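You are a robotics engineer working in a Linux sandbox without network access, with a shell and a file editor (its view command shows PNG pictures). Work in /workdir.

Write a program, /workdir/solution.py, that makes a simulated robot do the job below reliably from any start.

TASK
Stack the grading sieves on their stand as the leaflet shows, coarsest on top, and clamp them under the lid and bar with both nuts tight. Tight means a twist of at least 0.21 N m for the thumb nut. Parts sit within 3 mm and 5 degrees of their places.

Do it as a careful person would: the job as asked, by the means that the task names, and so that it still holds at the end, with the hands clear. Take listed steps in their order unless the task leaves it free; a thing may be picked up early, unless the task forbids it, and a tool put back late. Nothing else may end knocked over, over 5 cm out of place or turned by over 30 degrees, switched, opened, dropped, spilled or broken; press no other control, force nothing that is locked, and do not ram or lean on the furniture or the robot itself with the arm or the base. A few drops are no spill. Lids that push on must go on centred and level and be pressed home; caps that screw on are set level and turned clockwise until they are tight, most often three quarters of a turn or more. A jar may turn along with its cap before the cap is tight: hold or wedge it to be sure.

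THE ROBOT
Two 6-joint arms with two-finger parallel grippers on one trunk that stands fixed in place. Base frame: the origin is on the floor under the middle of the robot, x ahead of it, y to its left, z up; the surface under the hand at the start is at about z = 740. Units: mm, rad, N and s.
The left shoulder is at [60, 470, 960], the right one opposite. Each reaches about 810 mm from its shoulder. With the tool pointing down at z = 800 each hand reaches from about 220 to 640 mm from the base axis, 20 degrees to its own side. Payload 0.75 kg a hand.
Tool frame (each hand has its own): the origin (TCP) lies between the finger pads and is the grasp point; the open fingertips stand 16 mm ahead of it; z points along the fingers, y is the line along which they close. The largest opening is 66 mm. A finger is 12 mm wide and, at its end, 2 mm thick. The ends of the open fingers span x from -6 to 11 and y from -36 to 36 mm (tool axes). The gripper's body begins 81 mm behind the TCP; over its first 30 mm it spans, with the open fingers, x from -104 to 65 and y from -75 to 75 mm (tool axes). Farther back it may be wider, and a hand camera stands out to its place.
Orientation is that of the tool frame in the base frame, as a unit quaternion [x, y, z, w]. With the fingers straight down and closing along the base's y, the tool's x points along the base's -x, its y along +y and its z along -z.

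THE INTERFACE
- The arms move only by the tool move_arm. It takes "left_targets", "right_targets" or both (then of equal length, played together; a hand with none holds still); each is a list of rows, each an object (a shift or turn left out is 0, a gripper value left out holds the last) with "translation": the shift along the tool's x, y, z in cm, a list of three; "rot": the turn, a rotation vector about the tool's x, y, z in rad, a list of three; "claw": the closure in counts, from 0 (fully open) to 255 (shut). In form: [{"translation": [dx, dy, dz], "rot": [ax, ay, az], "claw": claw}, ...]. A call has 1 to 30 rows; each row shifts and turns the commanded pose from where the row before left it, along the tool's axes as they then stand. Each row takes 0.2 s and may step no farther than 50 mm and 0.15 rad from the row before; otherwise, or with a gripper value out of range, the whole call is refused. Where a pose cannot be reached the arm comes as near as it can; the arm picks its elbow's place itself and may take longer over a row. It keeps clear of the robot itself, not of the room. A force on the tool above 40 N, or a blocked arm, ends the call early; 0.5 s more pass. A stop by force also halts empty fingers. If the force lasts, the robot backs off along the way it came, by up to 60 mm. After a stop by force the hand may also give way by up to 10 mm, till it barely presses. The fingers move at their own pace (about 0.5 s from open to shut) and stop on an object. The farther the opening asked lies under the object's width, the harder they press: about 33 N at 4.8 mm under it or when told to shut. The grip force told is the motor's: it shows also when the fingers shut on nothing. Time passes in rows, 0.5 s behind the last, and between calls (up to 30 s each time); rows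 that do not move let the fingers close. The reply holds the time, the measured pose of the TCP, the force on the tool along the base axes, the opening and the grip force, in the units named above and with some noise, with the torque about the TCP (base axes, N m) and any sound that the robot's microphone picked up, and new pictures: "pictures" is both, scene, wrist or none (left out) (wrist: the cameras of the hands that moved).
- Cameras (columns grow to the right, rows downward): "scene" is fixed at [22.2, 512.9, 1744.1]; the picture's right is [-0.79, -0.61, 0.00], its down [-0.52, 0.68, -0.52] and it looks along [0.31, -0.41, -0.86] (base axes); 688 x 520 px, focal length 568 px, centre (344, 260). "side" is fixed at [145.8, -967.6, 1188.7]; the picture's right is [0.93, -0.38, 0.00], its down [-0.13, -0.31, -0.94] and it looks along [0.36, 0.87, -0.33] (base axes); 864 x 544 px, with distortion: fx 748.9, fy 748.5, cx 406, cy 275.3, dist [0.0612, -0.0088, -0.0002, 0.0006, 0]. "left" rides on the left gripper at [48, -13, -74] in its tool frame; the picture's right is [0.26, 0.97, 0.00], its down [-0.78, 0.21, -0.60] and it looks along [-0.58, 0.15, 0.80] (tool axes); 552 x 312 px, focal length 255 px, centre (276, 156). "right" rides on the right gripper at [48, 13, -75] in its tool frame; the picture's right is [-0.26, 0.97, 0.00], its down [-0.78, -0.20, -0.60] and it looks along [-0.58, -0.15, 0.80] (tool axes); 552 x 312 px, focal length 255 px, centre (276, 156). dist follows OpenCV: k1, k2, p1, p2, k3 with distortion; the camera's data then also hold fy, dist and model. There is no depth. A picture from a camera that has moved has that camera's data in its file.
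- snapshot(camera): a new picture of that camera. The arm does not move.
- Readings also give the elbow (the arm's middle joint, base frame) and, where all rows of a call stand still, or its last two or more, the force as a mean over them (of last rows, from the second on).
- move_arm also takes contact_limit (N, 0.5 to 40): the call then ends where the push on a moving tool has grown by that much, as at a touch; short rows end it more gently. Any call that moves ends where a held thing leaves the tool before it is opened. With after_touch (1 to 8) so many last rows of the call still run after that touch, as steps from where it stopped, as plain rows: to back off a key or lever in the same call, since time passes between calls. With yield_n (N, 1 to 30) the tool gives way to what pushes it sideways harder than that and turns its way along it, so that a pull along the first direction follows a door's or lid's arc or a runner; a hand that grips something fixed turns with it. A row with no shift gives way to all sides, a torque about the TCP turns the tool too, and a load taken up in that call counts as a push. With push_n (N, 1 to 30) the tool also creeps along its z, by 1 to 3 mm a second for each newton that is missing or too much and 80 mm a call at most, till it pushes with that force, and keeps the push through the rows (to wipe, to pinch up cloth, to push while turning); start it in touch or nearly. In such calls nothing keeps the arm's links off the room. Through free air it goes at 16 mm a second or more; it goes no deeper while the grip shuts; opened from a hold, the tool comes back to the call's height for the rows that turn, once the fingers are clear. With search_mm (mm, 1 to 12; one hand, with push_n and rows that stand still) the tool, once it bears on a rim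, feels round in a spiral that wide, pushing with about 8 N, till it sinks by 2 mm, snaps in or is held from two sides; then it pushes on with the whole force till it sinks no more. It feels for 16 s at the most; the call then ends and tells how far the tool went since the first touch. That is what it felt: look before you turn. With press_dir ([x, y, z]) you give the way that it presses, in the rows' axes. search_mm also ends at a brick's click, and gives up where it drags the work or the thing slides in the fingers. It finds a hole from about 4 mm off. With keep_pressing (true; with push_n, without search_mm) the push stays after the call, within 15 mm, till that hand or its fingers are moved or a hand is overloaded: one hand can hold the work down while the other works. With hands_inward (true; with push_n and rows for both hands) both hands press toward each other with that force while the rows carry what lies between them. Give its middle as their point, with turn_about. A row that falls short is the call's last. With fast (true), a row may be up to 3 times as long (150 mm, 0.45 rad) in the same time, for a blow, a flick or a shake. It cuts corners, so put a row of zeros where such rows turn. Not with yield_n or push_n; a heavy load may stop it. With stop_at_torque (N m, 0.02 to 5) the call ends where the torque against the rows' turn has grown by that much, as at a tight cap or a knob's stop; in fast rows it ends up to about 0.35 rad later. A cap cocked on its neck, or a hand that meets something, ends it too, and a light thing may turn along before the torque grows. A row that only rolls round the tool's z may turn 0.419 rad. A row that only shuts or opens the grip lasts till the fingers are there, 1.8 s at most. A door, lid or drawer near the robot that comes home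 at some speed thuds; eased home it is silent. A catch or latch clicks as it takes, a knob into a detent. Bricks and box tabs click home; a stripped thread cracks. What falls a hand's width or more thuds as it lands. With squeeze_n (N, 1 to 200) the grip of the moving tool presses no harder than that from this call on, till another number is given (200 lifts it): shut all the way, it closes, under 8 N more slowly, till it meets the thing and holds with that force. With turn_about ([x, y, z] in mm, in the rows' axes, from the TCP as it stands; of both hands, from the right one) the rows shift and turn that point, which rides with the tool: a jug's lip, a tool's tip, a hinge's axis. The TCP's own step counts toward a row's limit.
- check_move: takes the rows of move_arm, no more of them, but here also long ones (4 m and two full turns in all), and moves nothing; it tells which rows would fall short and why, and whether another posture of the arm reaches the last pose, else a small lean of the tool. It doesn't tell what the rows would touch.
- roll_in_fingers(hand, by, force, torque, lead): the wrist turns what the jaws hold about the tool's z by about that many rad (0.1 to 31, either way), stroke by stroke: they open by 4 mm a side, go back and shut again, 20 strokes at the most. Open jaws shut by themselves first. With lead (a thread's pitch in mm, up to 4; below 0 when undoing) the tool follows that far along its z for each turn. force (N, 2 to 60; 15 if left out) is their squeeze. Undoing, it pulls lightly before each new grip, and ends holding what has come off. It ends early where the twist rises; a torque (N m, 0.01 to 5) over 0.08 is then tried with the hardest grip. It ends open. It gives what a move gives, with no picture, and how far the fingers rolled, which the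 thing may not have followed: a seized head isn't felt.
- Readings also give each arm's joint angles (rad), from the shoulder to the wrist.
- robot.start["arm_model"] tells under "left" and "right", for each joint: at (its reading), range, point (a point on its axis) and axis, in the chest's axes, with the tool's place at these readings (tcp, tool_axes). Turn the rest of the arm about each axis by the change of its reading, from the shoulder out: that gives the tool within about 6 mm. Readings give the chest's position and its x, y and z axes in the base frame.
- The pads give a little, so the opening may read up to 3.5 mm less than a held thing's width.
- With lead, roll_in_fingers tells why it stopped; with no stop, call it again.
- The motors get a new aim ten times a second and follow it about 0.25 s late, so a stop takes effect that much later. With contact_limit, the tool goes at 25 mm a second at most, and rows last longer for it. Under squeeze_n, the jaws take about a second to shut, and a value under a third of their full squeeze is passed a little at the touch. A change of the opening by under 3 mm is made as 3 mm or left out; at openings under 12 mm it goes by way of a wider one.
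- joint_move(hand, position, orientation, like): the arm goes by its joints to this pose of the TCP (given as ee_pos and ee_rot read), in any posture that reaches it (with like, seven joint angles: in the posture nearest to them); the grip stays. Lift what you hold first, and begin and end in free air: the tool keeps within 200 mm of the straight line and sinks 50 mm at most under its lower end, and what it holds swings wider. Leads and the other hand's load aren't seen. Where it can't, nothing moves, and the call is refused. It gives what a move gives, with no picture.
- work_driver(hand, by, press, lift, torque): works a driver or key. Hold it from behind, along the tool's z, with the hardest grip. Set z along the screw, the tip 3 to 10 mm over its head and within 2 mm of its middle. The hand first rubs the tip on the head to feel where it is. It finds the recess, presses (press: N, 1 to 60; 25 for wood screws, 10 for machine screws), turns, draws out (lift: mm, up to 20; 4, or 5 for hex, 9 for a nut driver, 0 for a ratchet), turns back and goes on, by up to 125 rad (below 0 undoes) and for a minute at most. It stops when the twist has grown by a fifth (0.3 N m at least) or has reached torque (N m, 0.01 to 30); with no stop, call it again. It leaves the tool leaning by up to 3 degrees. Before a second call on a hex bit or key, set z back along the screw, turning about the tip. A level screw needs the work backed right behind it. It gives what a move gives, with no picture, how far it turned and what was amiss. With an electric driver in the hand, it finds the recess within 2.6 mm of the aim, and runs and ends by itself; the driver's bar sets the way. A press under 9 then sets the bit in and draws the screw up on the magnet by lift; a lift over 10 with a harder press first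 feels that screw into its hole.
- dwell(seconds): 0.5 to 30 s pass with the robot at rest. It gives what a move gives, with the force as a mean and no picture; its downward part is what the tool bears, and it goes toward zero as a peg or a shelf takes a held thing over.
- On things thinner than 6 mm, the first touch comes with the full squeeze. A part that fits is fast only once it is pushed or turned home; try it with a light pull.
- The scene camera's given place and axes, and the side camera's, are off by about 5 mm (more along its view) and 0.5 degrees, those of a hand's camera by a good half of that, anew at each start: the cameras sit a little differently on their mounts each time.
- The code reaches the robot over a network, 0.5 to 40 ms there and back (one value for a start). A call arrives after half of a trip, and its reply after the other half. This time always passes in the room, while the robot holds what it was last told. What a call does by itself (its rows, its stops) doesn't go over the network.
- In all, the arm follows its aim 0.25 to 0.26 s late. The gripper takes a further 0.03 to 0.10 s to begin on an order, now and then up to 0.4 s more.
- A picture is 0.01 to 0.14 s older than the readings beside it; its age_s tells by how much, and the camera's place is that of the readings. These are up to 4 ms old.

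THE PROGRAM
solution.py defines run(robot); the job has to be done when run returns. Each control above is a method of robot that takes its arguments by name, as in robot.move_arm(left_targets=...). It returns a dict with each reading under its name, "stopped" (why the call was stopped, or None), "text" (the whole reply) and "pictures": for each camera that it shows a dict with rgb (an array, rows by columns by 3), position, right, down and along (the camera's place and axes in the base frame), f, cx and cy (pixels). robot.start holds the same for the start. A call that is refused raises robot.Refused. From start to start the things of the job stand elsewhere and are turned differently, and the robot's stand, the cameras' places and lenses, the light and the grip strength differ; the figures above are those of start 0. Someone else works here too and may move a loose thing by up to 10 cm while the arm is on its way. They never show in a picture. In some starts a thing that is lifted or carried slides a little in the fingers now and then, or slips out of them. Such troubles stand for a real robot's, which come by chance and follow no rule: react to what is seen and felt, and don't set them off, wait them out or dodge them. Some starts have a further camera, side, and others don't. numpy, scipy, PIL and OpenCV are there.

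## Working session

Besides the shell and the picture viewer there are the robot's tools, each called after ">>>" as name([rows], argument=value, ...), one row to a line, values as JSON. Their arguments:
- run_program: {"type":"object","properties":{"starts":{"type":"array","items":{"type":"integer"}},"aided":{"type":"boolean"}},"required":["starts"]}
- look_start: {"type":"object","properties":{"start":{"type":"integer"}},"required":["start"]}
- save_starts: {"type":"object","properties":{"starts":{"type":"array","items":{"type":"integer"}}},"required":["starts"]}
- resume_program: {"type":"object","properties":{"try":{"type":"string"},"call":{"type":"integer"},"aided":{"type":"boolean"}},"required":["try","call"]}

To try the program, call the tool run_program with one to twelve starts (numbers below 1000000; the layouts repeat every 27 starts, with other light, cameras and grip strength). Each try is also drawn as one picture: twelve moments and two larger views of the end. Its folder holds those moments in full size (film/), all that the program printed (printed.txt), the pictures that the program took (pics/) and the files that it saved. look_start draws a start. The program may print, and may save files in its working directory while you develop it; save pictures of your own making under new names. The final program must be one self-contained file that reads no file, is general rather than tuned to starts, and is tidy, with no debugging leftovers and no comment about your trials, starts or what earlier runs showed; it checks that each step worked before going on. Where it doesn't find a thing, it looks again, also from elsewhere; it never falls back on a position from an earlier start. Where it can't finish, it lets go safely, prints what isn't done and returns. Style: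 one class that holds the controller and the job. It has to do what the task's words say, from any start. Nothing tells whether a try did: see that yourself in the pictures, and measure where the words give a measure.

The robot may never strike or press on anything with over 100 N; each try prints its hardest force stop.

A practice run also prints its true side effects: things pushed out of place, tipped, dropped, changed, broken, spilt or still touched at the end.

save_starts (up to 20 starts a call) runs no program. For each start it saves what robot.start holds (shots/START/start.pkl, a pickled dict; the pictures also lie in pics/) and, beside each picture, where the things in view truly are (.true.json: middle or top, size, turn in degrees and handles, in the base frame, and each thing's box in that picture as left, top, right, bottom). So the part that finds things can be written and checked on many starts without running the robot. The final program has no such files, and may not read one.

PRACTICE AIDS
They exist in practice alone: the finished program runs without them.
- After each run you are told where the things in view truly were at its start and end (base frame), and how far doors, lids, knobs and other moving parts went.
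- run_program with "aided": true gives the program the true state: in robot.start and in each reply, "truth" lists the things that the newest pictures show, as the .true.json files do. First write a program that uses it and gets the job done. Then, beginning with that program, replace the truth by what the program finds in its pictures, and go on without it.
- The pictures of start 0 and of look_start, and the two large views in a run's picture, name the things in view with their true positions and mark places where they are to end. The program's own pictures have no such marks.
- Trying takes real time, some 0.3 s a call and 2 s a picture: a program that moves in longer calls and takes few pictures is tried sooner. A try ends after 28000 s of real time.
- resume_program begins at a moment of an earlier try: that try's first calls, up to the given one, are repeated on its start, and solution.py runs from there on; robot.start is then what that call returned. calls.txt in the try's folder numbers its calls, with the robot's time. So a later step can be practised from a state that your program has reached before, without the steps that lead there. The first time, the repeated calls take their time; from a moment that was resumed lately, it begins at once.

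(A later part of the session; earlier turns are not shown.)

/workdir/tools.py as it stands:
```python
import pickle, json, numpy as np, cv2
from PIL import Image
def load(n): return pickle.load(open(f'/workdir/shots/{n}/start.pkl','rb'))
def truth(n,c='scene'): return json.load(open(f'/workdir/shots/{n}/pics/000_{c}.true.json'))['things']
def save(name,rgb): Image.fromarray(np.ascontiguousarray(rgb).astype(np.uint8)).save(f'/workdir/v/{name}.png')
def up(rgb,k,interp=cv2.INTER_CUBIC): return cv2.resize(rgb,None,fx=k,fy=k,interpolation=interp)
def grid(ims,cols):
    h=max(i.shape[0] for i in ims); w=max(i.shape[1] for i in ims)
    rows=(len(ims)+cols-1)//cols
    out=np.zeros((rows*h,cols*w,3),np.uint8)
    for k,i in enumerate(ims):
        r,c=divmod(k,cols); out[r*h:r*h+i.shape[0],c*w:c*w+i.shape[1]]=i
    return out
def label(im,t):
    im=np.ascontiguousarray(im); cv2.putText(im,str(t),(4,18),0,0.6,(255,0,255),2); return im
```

View /workdir/v/a.png

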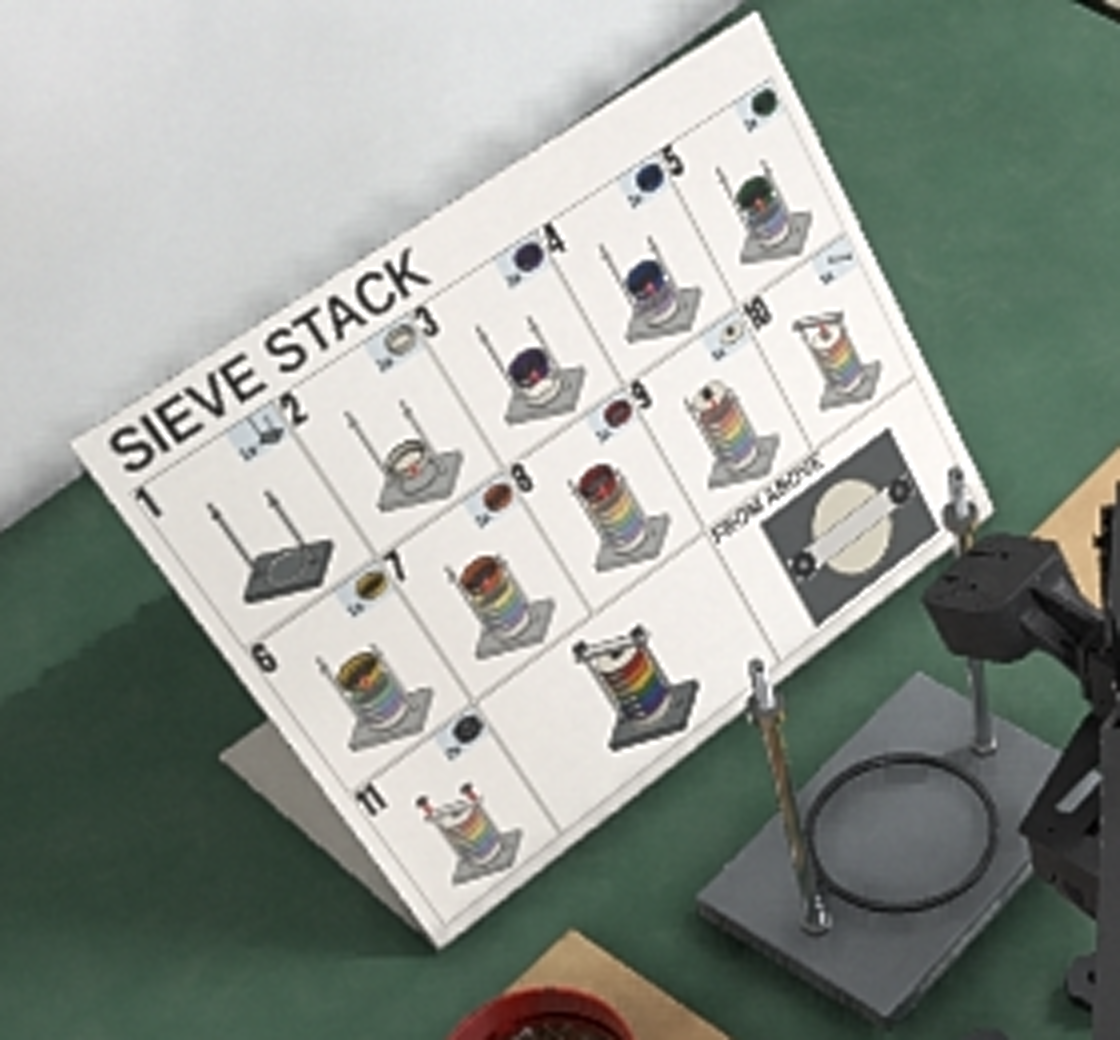

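View /workdir/v/b.png

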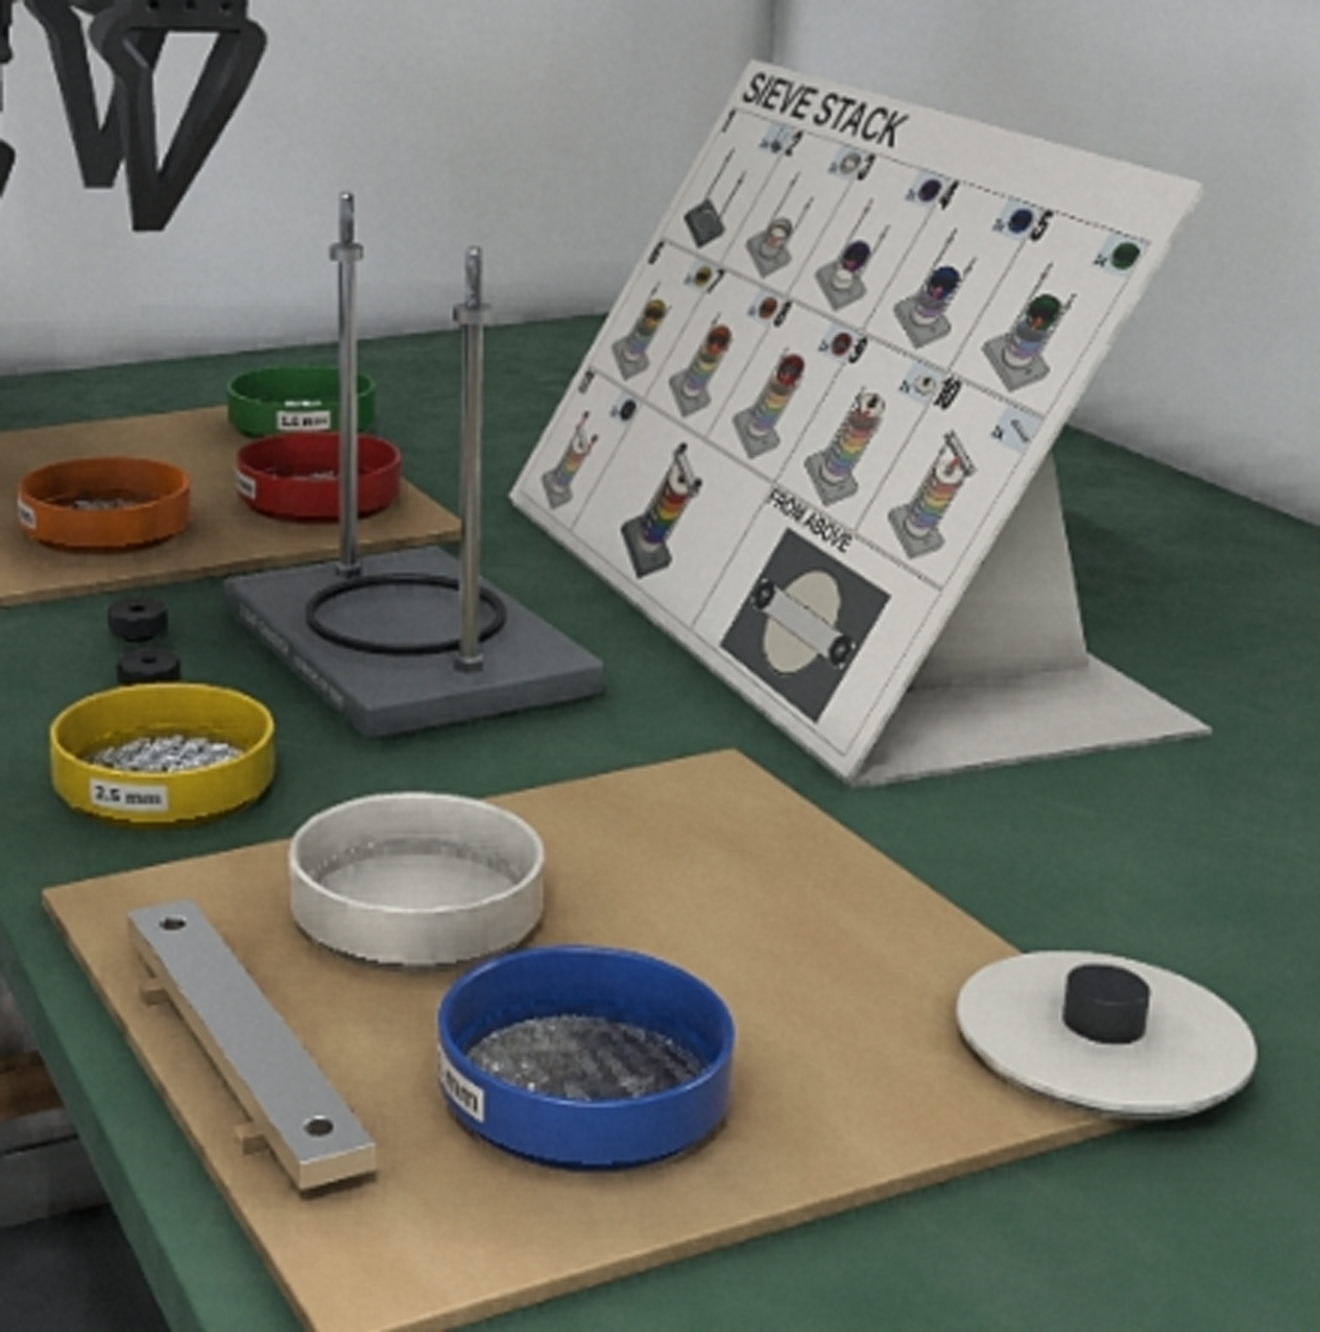

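View /workdir/v/c.png

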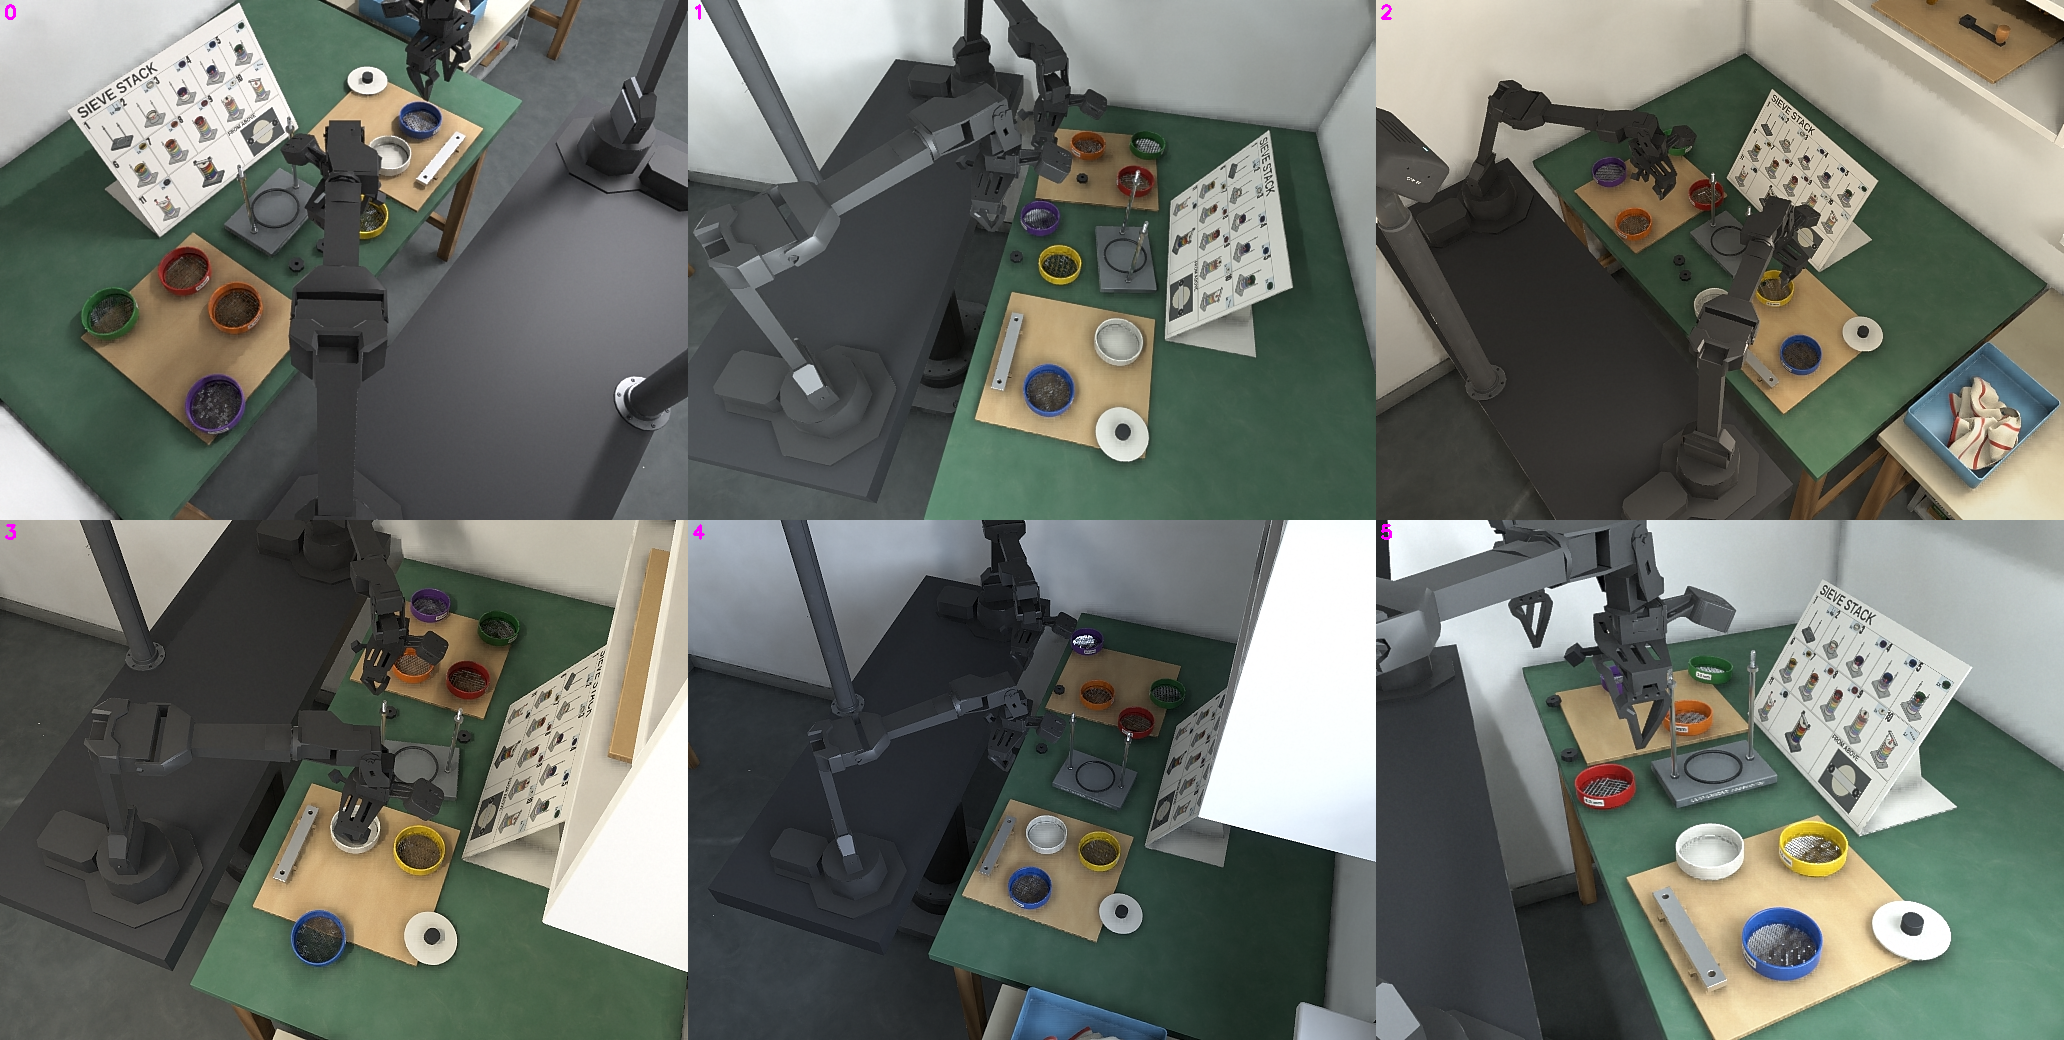

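```bash
cd /workdir; python3 -c "
from tools import *
for n in range(30):
    T={}
    for c in ['scene','side','left','right']:
        for t in truth(n,c): T[(t['name'],tuple(t['centre']))]=t
    print(n, ' | '.join(f\"{t['name'].split()[-1][:3]} {t['centre'][0]:.0f},{t['centre'][1]:.0f},{t['foot_top_z'][0]:.0f} y{t['yaw']:.0f}\"+(f' t{t[\"tilt\"]}' if t['tilt'] else '') for t in T.values() if 'board' not in t['name']))
sz=set()
for n in range(40):
    for t in truth(n): sz.add((t['name'],tuple(t['size'])))
print(sorted(sz))
save('c',grid([label(load(n)['pictures']['side']['rgb'],n) for n in range(6,12)],2))
save('d',grid([label(load(n)['pictures']['scene']['rgb'],n) for n in range(12,21)],3))
"
```

```text
0 sta 564,32,740 y-87 | pan 457,-235,748 y-88 | sie 368,417,748 y-130 | sie 461,-371,748 y-88 | sie 648,413,748 y162 | sie 403,-69,740 y-35 | sie 468,258,748 y-89 | sie 603,260,748 y-89 | lid 646,-412,748 y40 | bar 359,-306,755 y-88 | nut 443,108,740 y-97 | nut 428,38,740 y-37
1 sta 552,23,740 y-80 | pan 555,-211,748 y-106 | sie 327,103,740 y-52 | sie 430,-345,748 y-91 | sie 581,439,748 y-104 | sie 401,-32,740 y-92 | sie 412,401,748 y141 | sie 557,282,748 y-86 | lid 581,-396,748 y75 | bar 331,-275,755 y-91 | nut 414,269,748 y-165 | nut 293,-26,740 y66
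2 sta 516,18,740 y-90 | pan 351,-121,738 y118 t7 | sie 403,436,748 y84 | sie 426,-365,748 y-89 | sie 630,417,738 y-162 t9 | sie 506,-177,748 y136 | sie 345,228,748 y-77 | sie 570,189,748 y80 | lid 592,-413,748 y96 | bar 325,-298,755 y-89 | nut 374,58,740 y-97 | nut 357,7,740 y-91
3 sta 446,-24,740 y-167 | pan 381,-214,748 y-90 | sie 334,460,748 y54 | sie 397,-451,737 y-61 t7 | sie 515,440,748 y-116 | sie 516,-214,748 y-90 | sie 354,253,748 y-91 | sie 489,251,748 y-91 | lid 591,-374,737 y-28 t9 | bar 281,-282,755 y-90 | nut 346,106,740 y10 | nut 524,99,740 y-74 | lea 696,18,740 y-90
4 sta 481,27,740 y-8 | pan 415,-188,748 y-93 | sie 318,531,748 y26 | sie 423,-342,748 y-19 | sie 597,385,748 y94 | sie 550,-195,748 y-93 | sie 408,317,748 y-91 | sie 538,246,748 y-17 | lid 639,-334,738 y57 t6 | bar 312,-251,755 y-93 | nut 296,310,748 y-42 | nut 315,86,740 y-64
5 sta 551,49,740 y1 | pan 461,-161,748 y-47 | sie 500,442,748 y-164 | sie 479,-358,748 y-86 | sie 694,419,737 y-41 t8 | sie 604,-213,748 y-86 | sie 569,229,748 y140 | sie 362,72,740 y-38 | lid 650,-394,748 y49 | bar 375,-297,755 y-86 | nut 327,203,740 y-146 | nut 341,423,738 y-170 t10
6 sta 544,45,740 y-89 | pan 338,64,740 y-115 | sie 403,482,736 y-26 t10 | sie 415,-337,748 y-88 | sie 606,491,736 y46 t10 | sie 546,-197,748 y-88 | sie 325,330,748 y16 | sie 554,287,748 y-97 | lid 583,-353,748 y-143 | bar 313,-273,755 y-88 | nut 277,182,740 y13 | nut 440,-28,740 y46 | lea 746,18,740 y-90
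7 sta 647,113,740 y-98 | pan 446,-11,738 y-109 t7 | sie 451,580,737 y-156 t9 | sie 541,-294,748 y-128 | sie 595,528,748 y-15 | sie 663,-121,748 y-92 | sie 429,251,739 y95 t8 | sie 638,357,748 y-53 | lid 736,-293,737 y27 t8 | bar 426,-181,755 y-92 | nut 392,159,740 y-4 | nut 525,116,740 y109
8 sta 505,-8,740 y-91 | pan 352,-41,740 y-108 | sie 404,472,739 y-5 t10 | sie 431,-350,748 y-90 | sie 649,368,738 y102 t7 | sie 565,-235,748 y-139 | sie 431,250,748 y-90 | sie 564,210,748 y42 | lid 563,-390,748 y-111 | bar 331,-282,755 y-90 | nut 392,78,740 y65 | nut 306,431,748 y-38 | lea 751,11,740 y-89
9 sta 518,236,740 y67 | pan 424,8,748 y-93 | sie 322,594,748 y77 | sie 428,-162,748 y28 | sie 594,719,737 y62 t9 | sie 559,1,748 y-93 | sie 328,258,740 y-135 | sie 563,492,748 y-90 | lid 633,-172,739 y179 t8 | bar 321,-55,755 y-93 | nut 460,459,748 y-119 | nut 331,484,748 y-90
10 sta 484,23,740 y-133 | pan 411,-215,748 y-90 | sie 310,469,748 y-99 | sie 404,-431,748 y-99 | sie 507,487,736 y136 t9 | sie 546,-215,748 y-90 | sie 429,262,748 y-90 | sie 589,315,748 y92 | lid 589,-413,748 y-150 | bar 311,-282,755 y-90 | nut 298,39,740 y-60 | nut 288,254,734 y-67 t26 | lea 746,18,740 y-90
11 sta 557,110,740 y-79 | pan 464,-131,748 y-86 | sie 472,498,748 y-87 | sie 491,-340,748 y-175 | sie 649,532,748 y84 | sie 395,112,740 y72 | sie 479,362,748 y-87 | sie 614,369,748 y-87 | lid 637,-290,748 y159 | bar 369,-205,755 y-86 | nut 379,530,748 y-45 | nut 384,467,748 y-13
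12 sta 523,103,740 y-17 | pan 326,25,740 y46 | sie 420,496,748 y84 | sie 422,-297,748 y-91 | sie 599,506,748 y-41 | sie 495,-105,748 y115 | sie 399,314,748 y103 | sie 566,300,748 y-90 | lid 645,-324,737 y-125 t7 | bar 324,-228,755 y-91 | nut 291,432,736 y179 t35 | nut 347,136,740 y53 | lea 750,77,740 y-91
13 sta 482,40,740 y-90 | pan 424,-204,748 y-94 | sie 357,465,748 y100 | sie 414,-340,748 y-94 | sie 598,459,748 y-152 | sie 567,-158,748 y145 | sie 339,94,740 y98 | sie 552,260,748 y-94 | lid 565,-319,748 y49 | bar 319,-264,755 y-94 | nut 302,331,748 y147 | nut 344,-67,740 y-85
14 sta 583,140,740 y-99 | pan 460,-71,748 y-89 | sie 397,578,748 y-126 | sie 524,-269,748 y78 | sie 672,594,748 y-141 | sie 595,-69,748 y-89 | sie 471,356,748 y144 | sie 616,393,748 y-89 | lid 676,-220,737 y56 t8 | bar 361,-140,755 y-89 | nut 448,159,740 y109 | nut 352,195,740 y133
15 sta 510,100,740 y-21 | pan 406,-99,748 y-90 | sie 425,535,748 y-89 | sie 431,-288,748 y-93 | sie 590,610,737 y-40 t8 | sie 541,-98,748 y-90 | sie 410,299,748 y-96 | sie 615,432,748 y93 | lid 572,-301,748 y2 | bar 307,-168,755 y-90 | nut 298,534,748 y-44 | nut 348,202,740 y18
16 sta 527,204,740 y-115 | pan 349,181,740 y12 | sie 411,661,748 y88 | sie 416,-266,736 y36 t10 | sie 569,644,748 y7 | sie 565,-50,748 y-93 | sie 428,390,748 y81 | sie 564,425,748 y94 | lid 580,-204,748 y-11 | bar 327,-107,755 y-93 | nut 381,274,740 y-11 | nut 303,631,748 y-73
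17 sta 517,30,740 y-173 | pan 330,-12,740 y-122 | sie 377,511,748 y6 | sie 421,-296,748 y-91 | sie 517,519,748 y26 | sie 539,-142,748 y-57 | sie 316,308,748 y84 | sie 519,313,748 y-119 | lid 599,-345,748 y126 | bar 323,-226,755 y-91 | nut 269,153,740 y-119 | nut 329,167,740 y-130
18 sta 544,173,740 y3 | pan 370,66,740 y-101 | sie 469,564,748 y-88 | sie 453,-295,748 y26 | sie 618,666,737 y-148 t8 | sie 603,-60,748 y71 | sie 380,425,748 y59 | sie 608,432,748 y-88 | lid 602,-272,748 y-63 | bar 362,-153,755 y-91 | nut 366,262,740 y88 | nut 389,202,740 y-10
19 sta 536,28,740 y-34 | pan 468,-208,748 y-87 | sie 398,455,748 y-57 | sie 475,-344,748 y-87 | sie 545,399,748 y69 | sie 604,-167,748 y-24 | sie 472,246,748 y-87 | sie 607,254,748 y-87 | lid 667,-420,738 y85 t10 | bar 372,-281,755 y-87 | nut 665,346,748 y-140 | nut 366,79,740 y62
20 sta 519,-6,740 y-80 | pan 412,-231,748 y-88 | sie 301,409,748 y62 | sie 352,-30,740 y34 | sie 555,434,748 y-81 | sie 547,-226,748 y-88 | sie 403,272,748 y-90 | sie 538,271,748 y-90 | lid 504,-413,748 y-90 | bar 314,-302,755 y-88 | nut 397,98,740 y-85 | nut 454,406,748 y100
21 sta 538,1,740 y-85 | pan 359,-64,740 y8 | sie 409,411,748 y-89 | sie 432,-396,748 y75 | sie 574,424,748 y131 | sie 554,-231,748 y-86 | sie 413,275,748 y-89 | sie 548,279,748 y-89 | lid 562,-367,748 y-86 | bar 324,-314,755 y-86 | nut 294,342,748 y44 | nut 363,48,740 y126 | lea 749,-26,740 y-89
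22 sta 537,14,740 y-106 | pan 355,-64,740 y179 | sie 393,494,738 y82 t10 | sie 441,-413,748 y45 | sie 582,456,748 y-134 | sie 536,-241,748 y159 | sie 405,271,748 y-90 | sie 548,277,748 y-81 | lid 582,-467,738 y80 t8 | bar 313,-308,755 y-89 | nut 314,252,748 y-91 | nut 390,26,740 y59
23 sta 519,13,740 y-85 | pan 522,-195,748 y31 | sie 374,364,748 y-98 | sie 430,-377,748 y-87 | sie 638,449,739 y8 t8 | sie 342,1,740 y126 | sie 368,156,739 y-172 t6 | sie 560,267,748 y-90 | lid 598,-404,748 y-152 | bar 326,-315,755 y-87 | nut 323,272,748 y-29 | nut 518,162,740 y-170 | lea 746,18,740 y-90
24 sta 533,202,740 y-87 | pan 414,-59,748 y-86 | sie 424,611,748 y-92 | sie 422,-195,748 y-86 | sie 559,605,748 y-92 | sie 548,-51,748 y-86 | sie 346,208,740 y-161 | sie 554,470,748 y-92 | lid 611,-207,748 y-159 | bar 318,-133,755 y-86 | nut 466,410,748 y-172 | nut 476,345,740 y115 | lea 754,200,740 y-92
25 sta 540,53,740 y-154 | pan 459,-174,748 y-103 | sie 453,517,748 y-110 | sie 472,-371,748 y80 | sie 696,456,739 y-93 t8 | sie 607,-196,748 y-89 | sie 480,267,748 y128 | sie 616,300,748 y-90 | lid 624,-412,748 y82 | bar 373,-268,755 y-89 | nut 314,362,740 y-147 | nut 379,89,740 y43
26 sta 522,9,740 y-89 | pan 422,-176,748 y-32 | sie 424,400,748 y-93 | sie 452,-374,748 y-118 | sie 581,405,748 y-39 | sie 559,-224,748 y-92 | sie 308,272,748 y42 | sie 527,213,748 y-163 | lid 608,-370,748 y-136 | bar 322,-285,755 y-92 | nut 324,80,740 y-125 | nut 322,477,748 y157
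27 sta 564,32,740 y-87 | pan 457,-235,748 y-88 | sie 368,417,748 y-130 | sie 461,-371,748 y-88 | sie 648,413,748 y162 | sie 403,-69,740 y-35 | sie 468,258,748 y-89 | sie 603,260,748 y-89 | lid 646,-412,748 y40 | bar 359,-306,755 y-88 | nut 443,108,740 y-97 | nut 428,38,740 y-37
28 sta 552,23,740 y-80 | pan 555,-211,748 y-106 | sie 327,103,740 y-52 | sie 430,-345,748 y-91 | sie 581,439,748 y-104 | sie 401,-32,740 y-92 | sie 412,401,748 y141 | sie 557,282,748 y-86 | lid 581,-396,748 y75 | bar 331,-275,755 y-91 | nut 414,269,748 y-165 | nut 293,-26,740 y66
29 sta 516,18,740 y-90 | pan 351,-121,738 y118 t7 | sie 403,436,748 y84 | sie 427,-364,748 y-89 | sie 630,417,738 y-162 t9 | sie 506,-177,748 y136 | sie 345,228,748 y-77 | sie 569,189,748 y80 | lid 592,-413,748 y96 | bar 326,-298,755 y-89 | nut 374,58,740 y-97 | nut 357,8,740 y-91
[('catch pan', (98.0, 98.0, 29.0)), ('clamp bar', (176.0, 26.0, 10.0)), ('grading sieve', (98.0, 98.0, 29.0)), ('leaflet', (420.0, 193.0, 265.0)), ('parts board', (300.0, 330.0, 8.0)), ('parts board', (300.0, 330.0, 15.0)), ('sieve lid', (100.0, 100.0, 25.0)), ('sieve stand', (190.0, 130.0, 229.0)), ('thumb nut', (31.0, 31.0, 16.0))]
```

View /workdir/v/c.png

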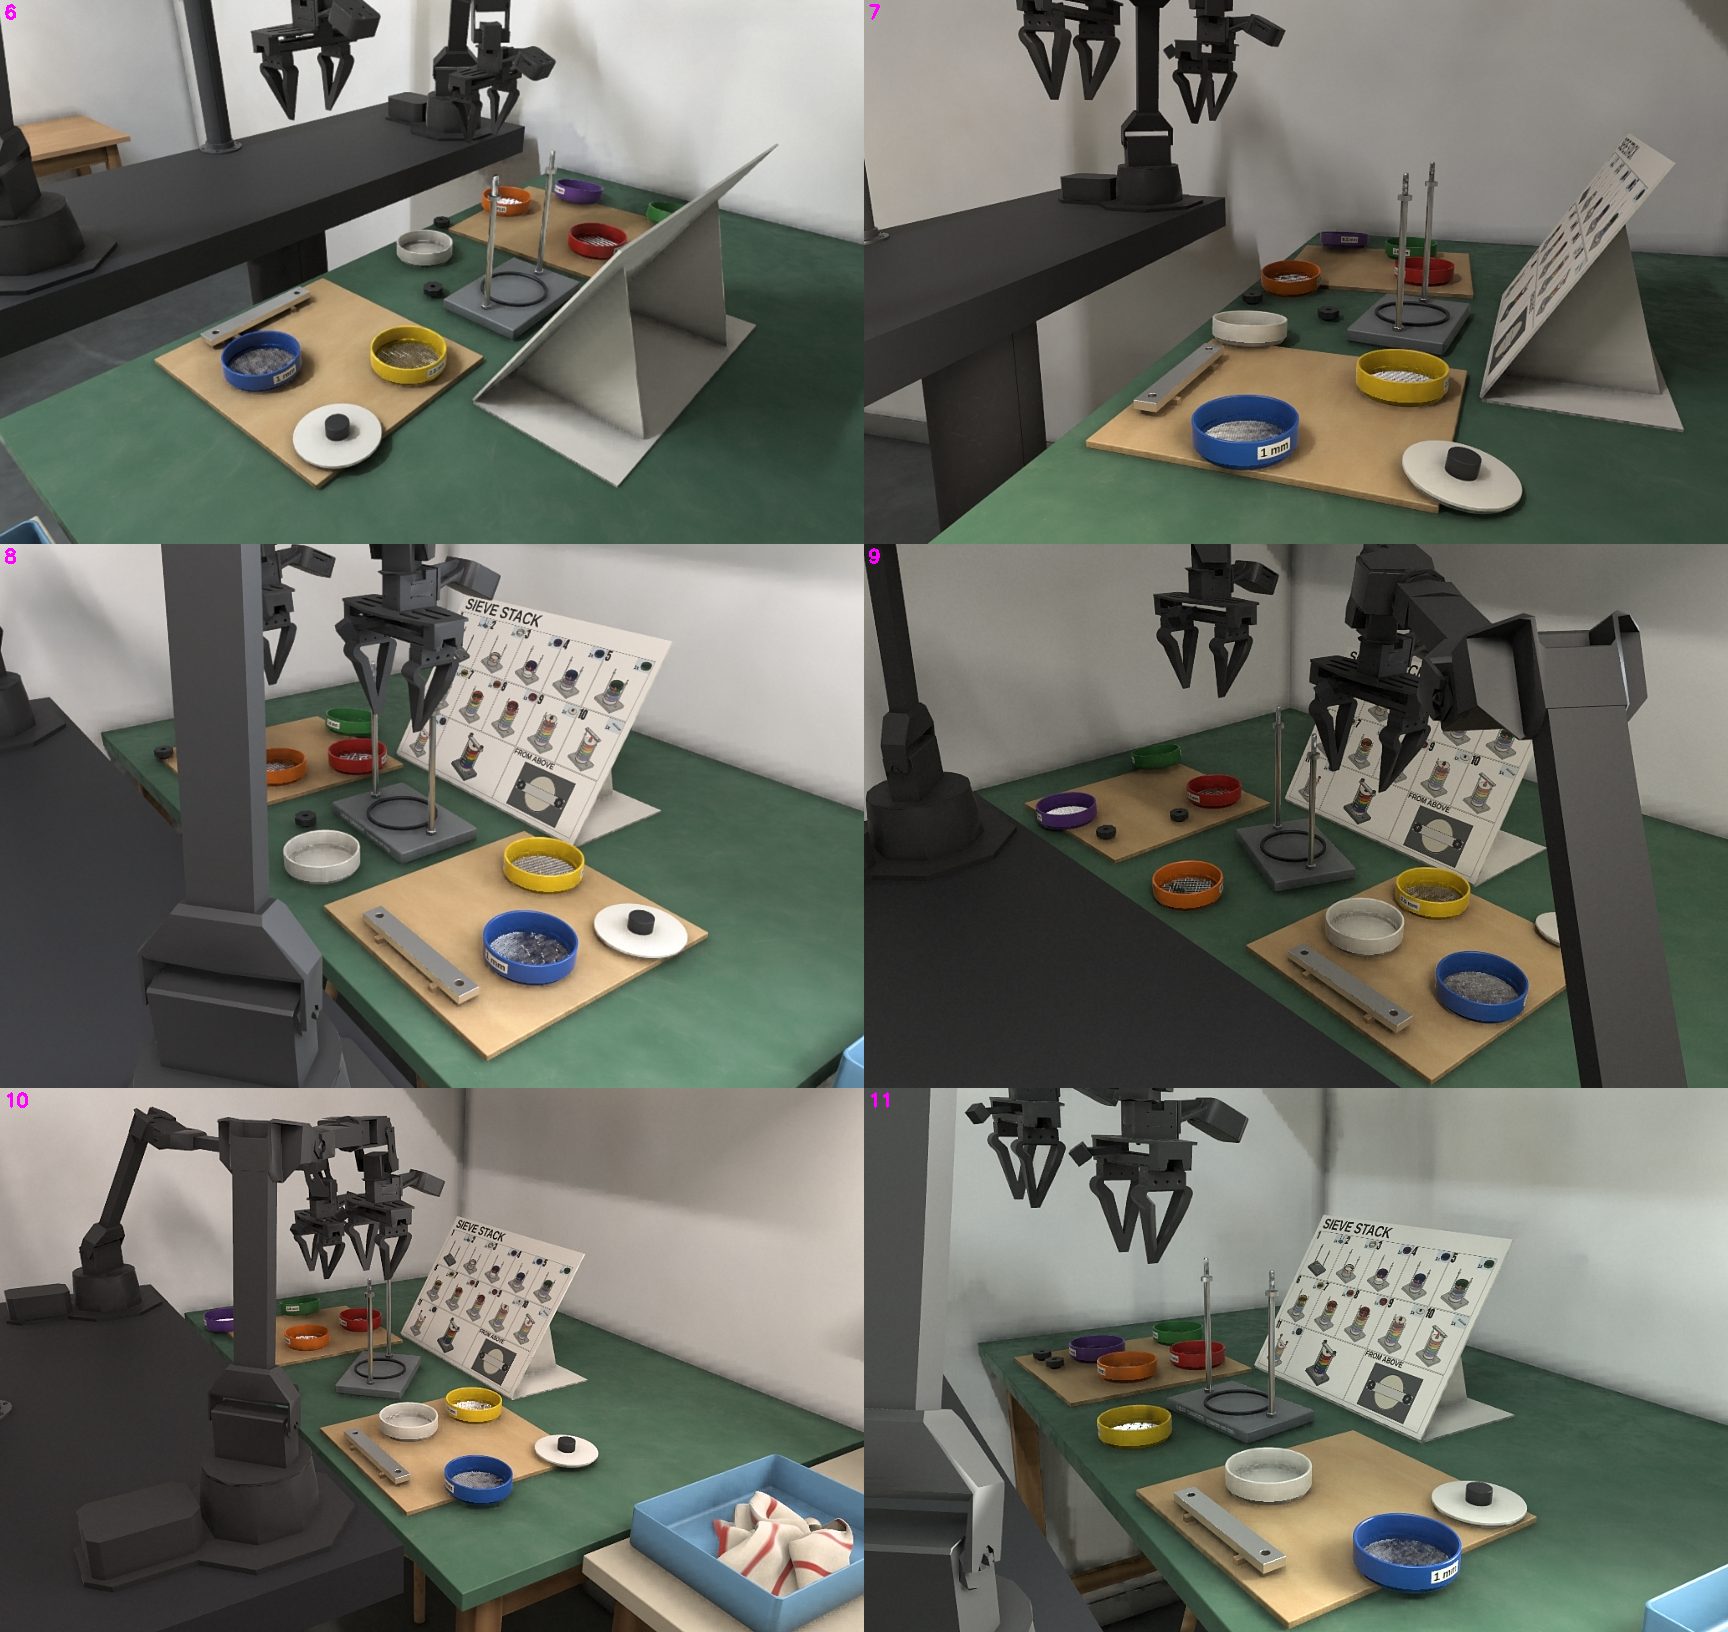

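View /workdir/v/d.png

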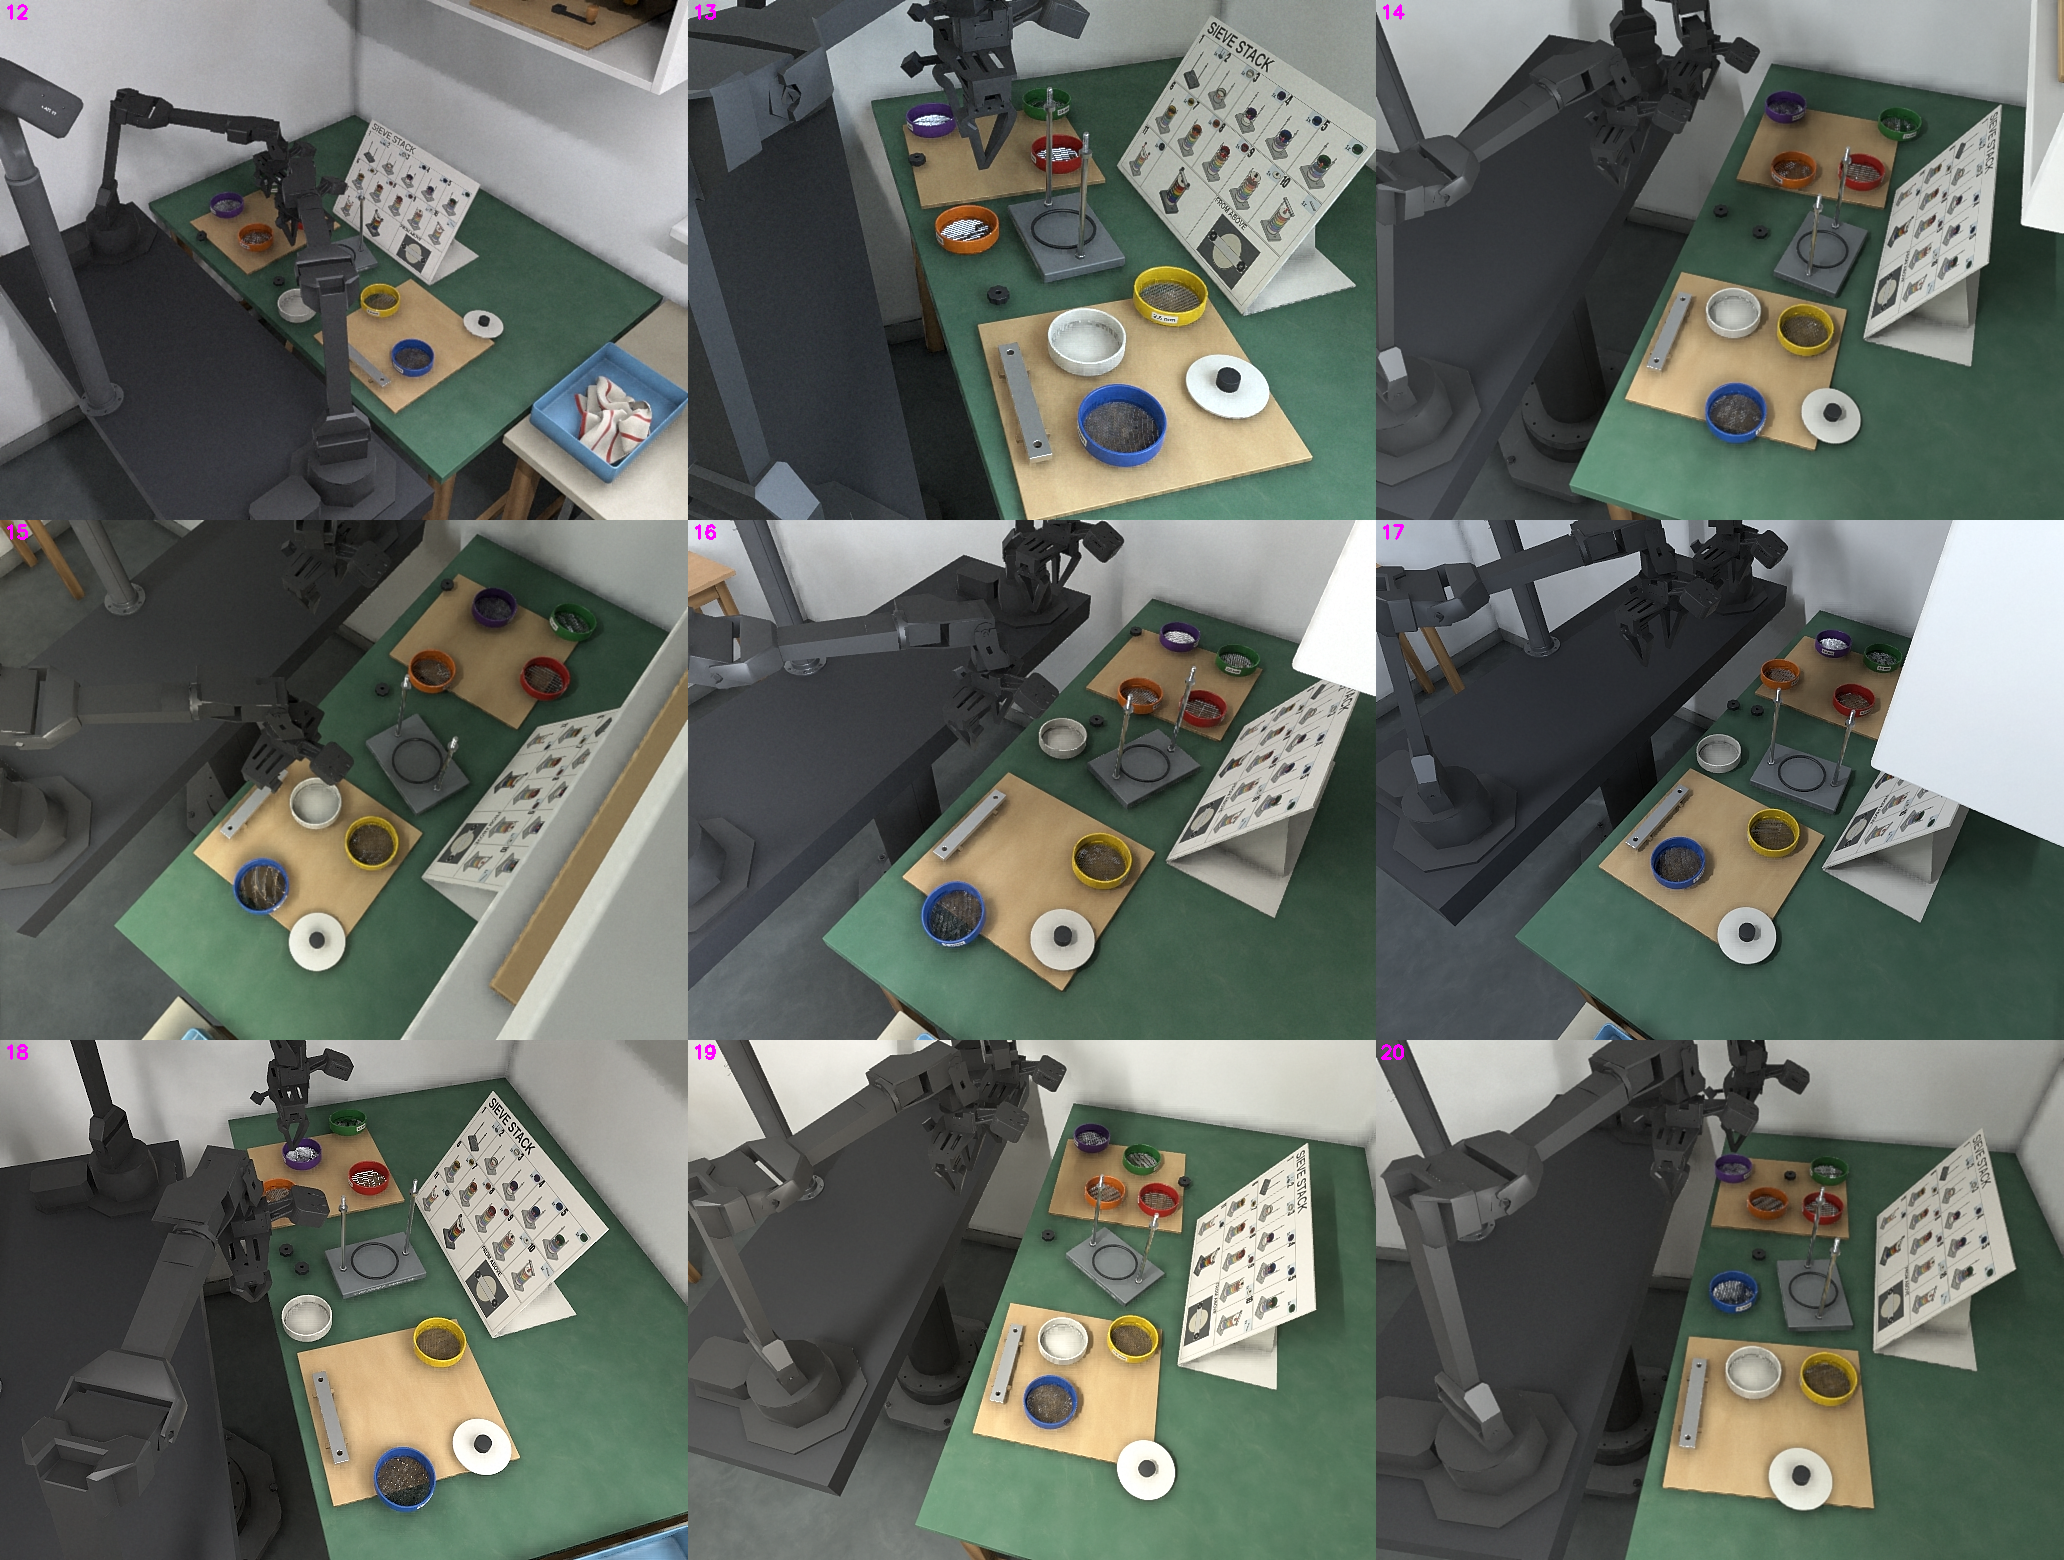

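```bash
cd /workdir
cat > solution.py <<'E'
import os, sys, pickle, numpy as np
from scipy.spatial.transform import Rotation as Ro
def run(robot):
    print(os.getcwd(), os.listdir('.'), os.path.exists('/workdir/tools.py'), sys.path, os.cpu_count())
    print([a for a in dir(robot) if not a.startswith('_')])
    log=[('start',robot.start)]
    s=robot.start
    print(s.get('truth') and list(s['truth']) [:1])
    cmd={h:(np.array(s[h+'_ee_pos']),Ro.from_quat(s[h+'_ee_rot']).as_matrix()) for h in ('left','right')}
    def go(h,p,R,step=30,claw=None,**kw):
        p0,R0=cmd[h]; p=np.array(p,float)
        rv=Ro.from_matrix(R0.T@R).as_rotvec()
        n=int(max(1,np.ceil(np.linalg.norm(p-p0)/step),np.ceil(np.linalg.norm(rv)/0.14)))
        rows=[];Rk=R0
        for k in range(n):
            row={'translation':list(Rk.T@(p-p0)/n/10),'rot':list(rv/n)}
            if claw is not None: row['claw']=claw
            rows.append(row); Rk=Rk@Ro.from_rotvec(rv/n).as_matrix()
        r=robot.move_arm(**{h+'_targets':rows},**kw)
        cmd[h]=(p,R)
        e=np.array(r[h+'_ee_pos'])-p; er=Ro.from_matrix(Ro.from_quat(r[h+'_ee_rot']).as_matrix()@R.T).as_rotvec()
        print(h,p,'t',r['t'],'err',e.round(1),np.degrees(er).round(2),'F',r[h+'_ft_force'],r[h+'_moment'],r['stopped'])
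        log.append((h,r)); return r
    def down(yaw): return Ro.from_euler('z',yaw,degrees=True).as_matrix()@np.diag([-1.,1,-1])
    r=go('left',[300,300,1000],down(0),pictures='wrist'); print(r['text'])
    r=robot.dwell(seconds=1); print(r['text'])
    go('left',[400,300,900],down(0),pictures='wrist')
    go('left',[400,300,850],down(0),pictures='wrist')
    go('left',[400,300,900],down(0),pictures='wrist')
    for i in range(4): go('left',[402+2*i,300,900],down(0))
    for i in range(4): go('left',[406-2*i,300,900],down(0))
    for i in range(4): go('left',[400,302+2*i,900],down(0))
    for i in range(4): go('left',[400,306-2*i,900],down(0))
    for i in range(4): go('left',[400,300,902+2*i],down(0))
    for i in range(4): go('left',[400,300,906-2*i],down(0))
    go('left',[400,300,900],down(0),pictures='wrist',claw=255)
    go('left',[400,300,900],down(-90),pictures='wrist',claw=200)
    go('left',[420,150,900],down(-45),pictures='both',claw=0)
    go('left',[400,100,860],down(-20),pictures='both',claw=255)
    print(robot.check_move(left_targets=[{'translation':[-20,0,0]}])['text'])
    go('right',[380,-300,860],down(0),pictures='wrist',claw=255)
    go('right',[420,-330,860],down(90),pictures='wrist',claw=0)
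    r=go('right',[590,-400,860],down(0),pictures='both',claw=0)
    print(r['text'])
    r=robot.snapshot(camera='side'); print(r.keys(), r['text'])
    pickle.dump(log,open('log.pkl','wb'))
E
```

```text
(no output)
```

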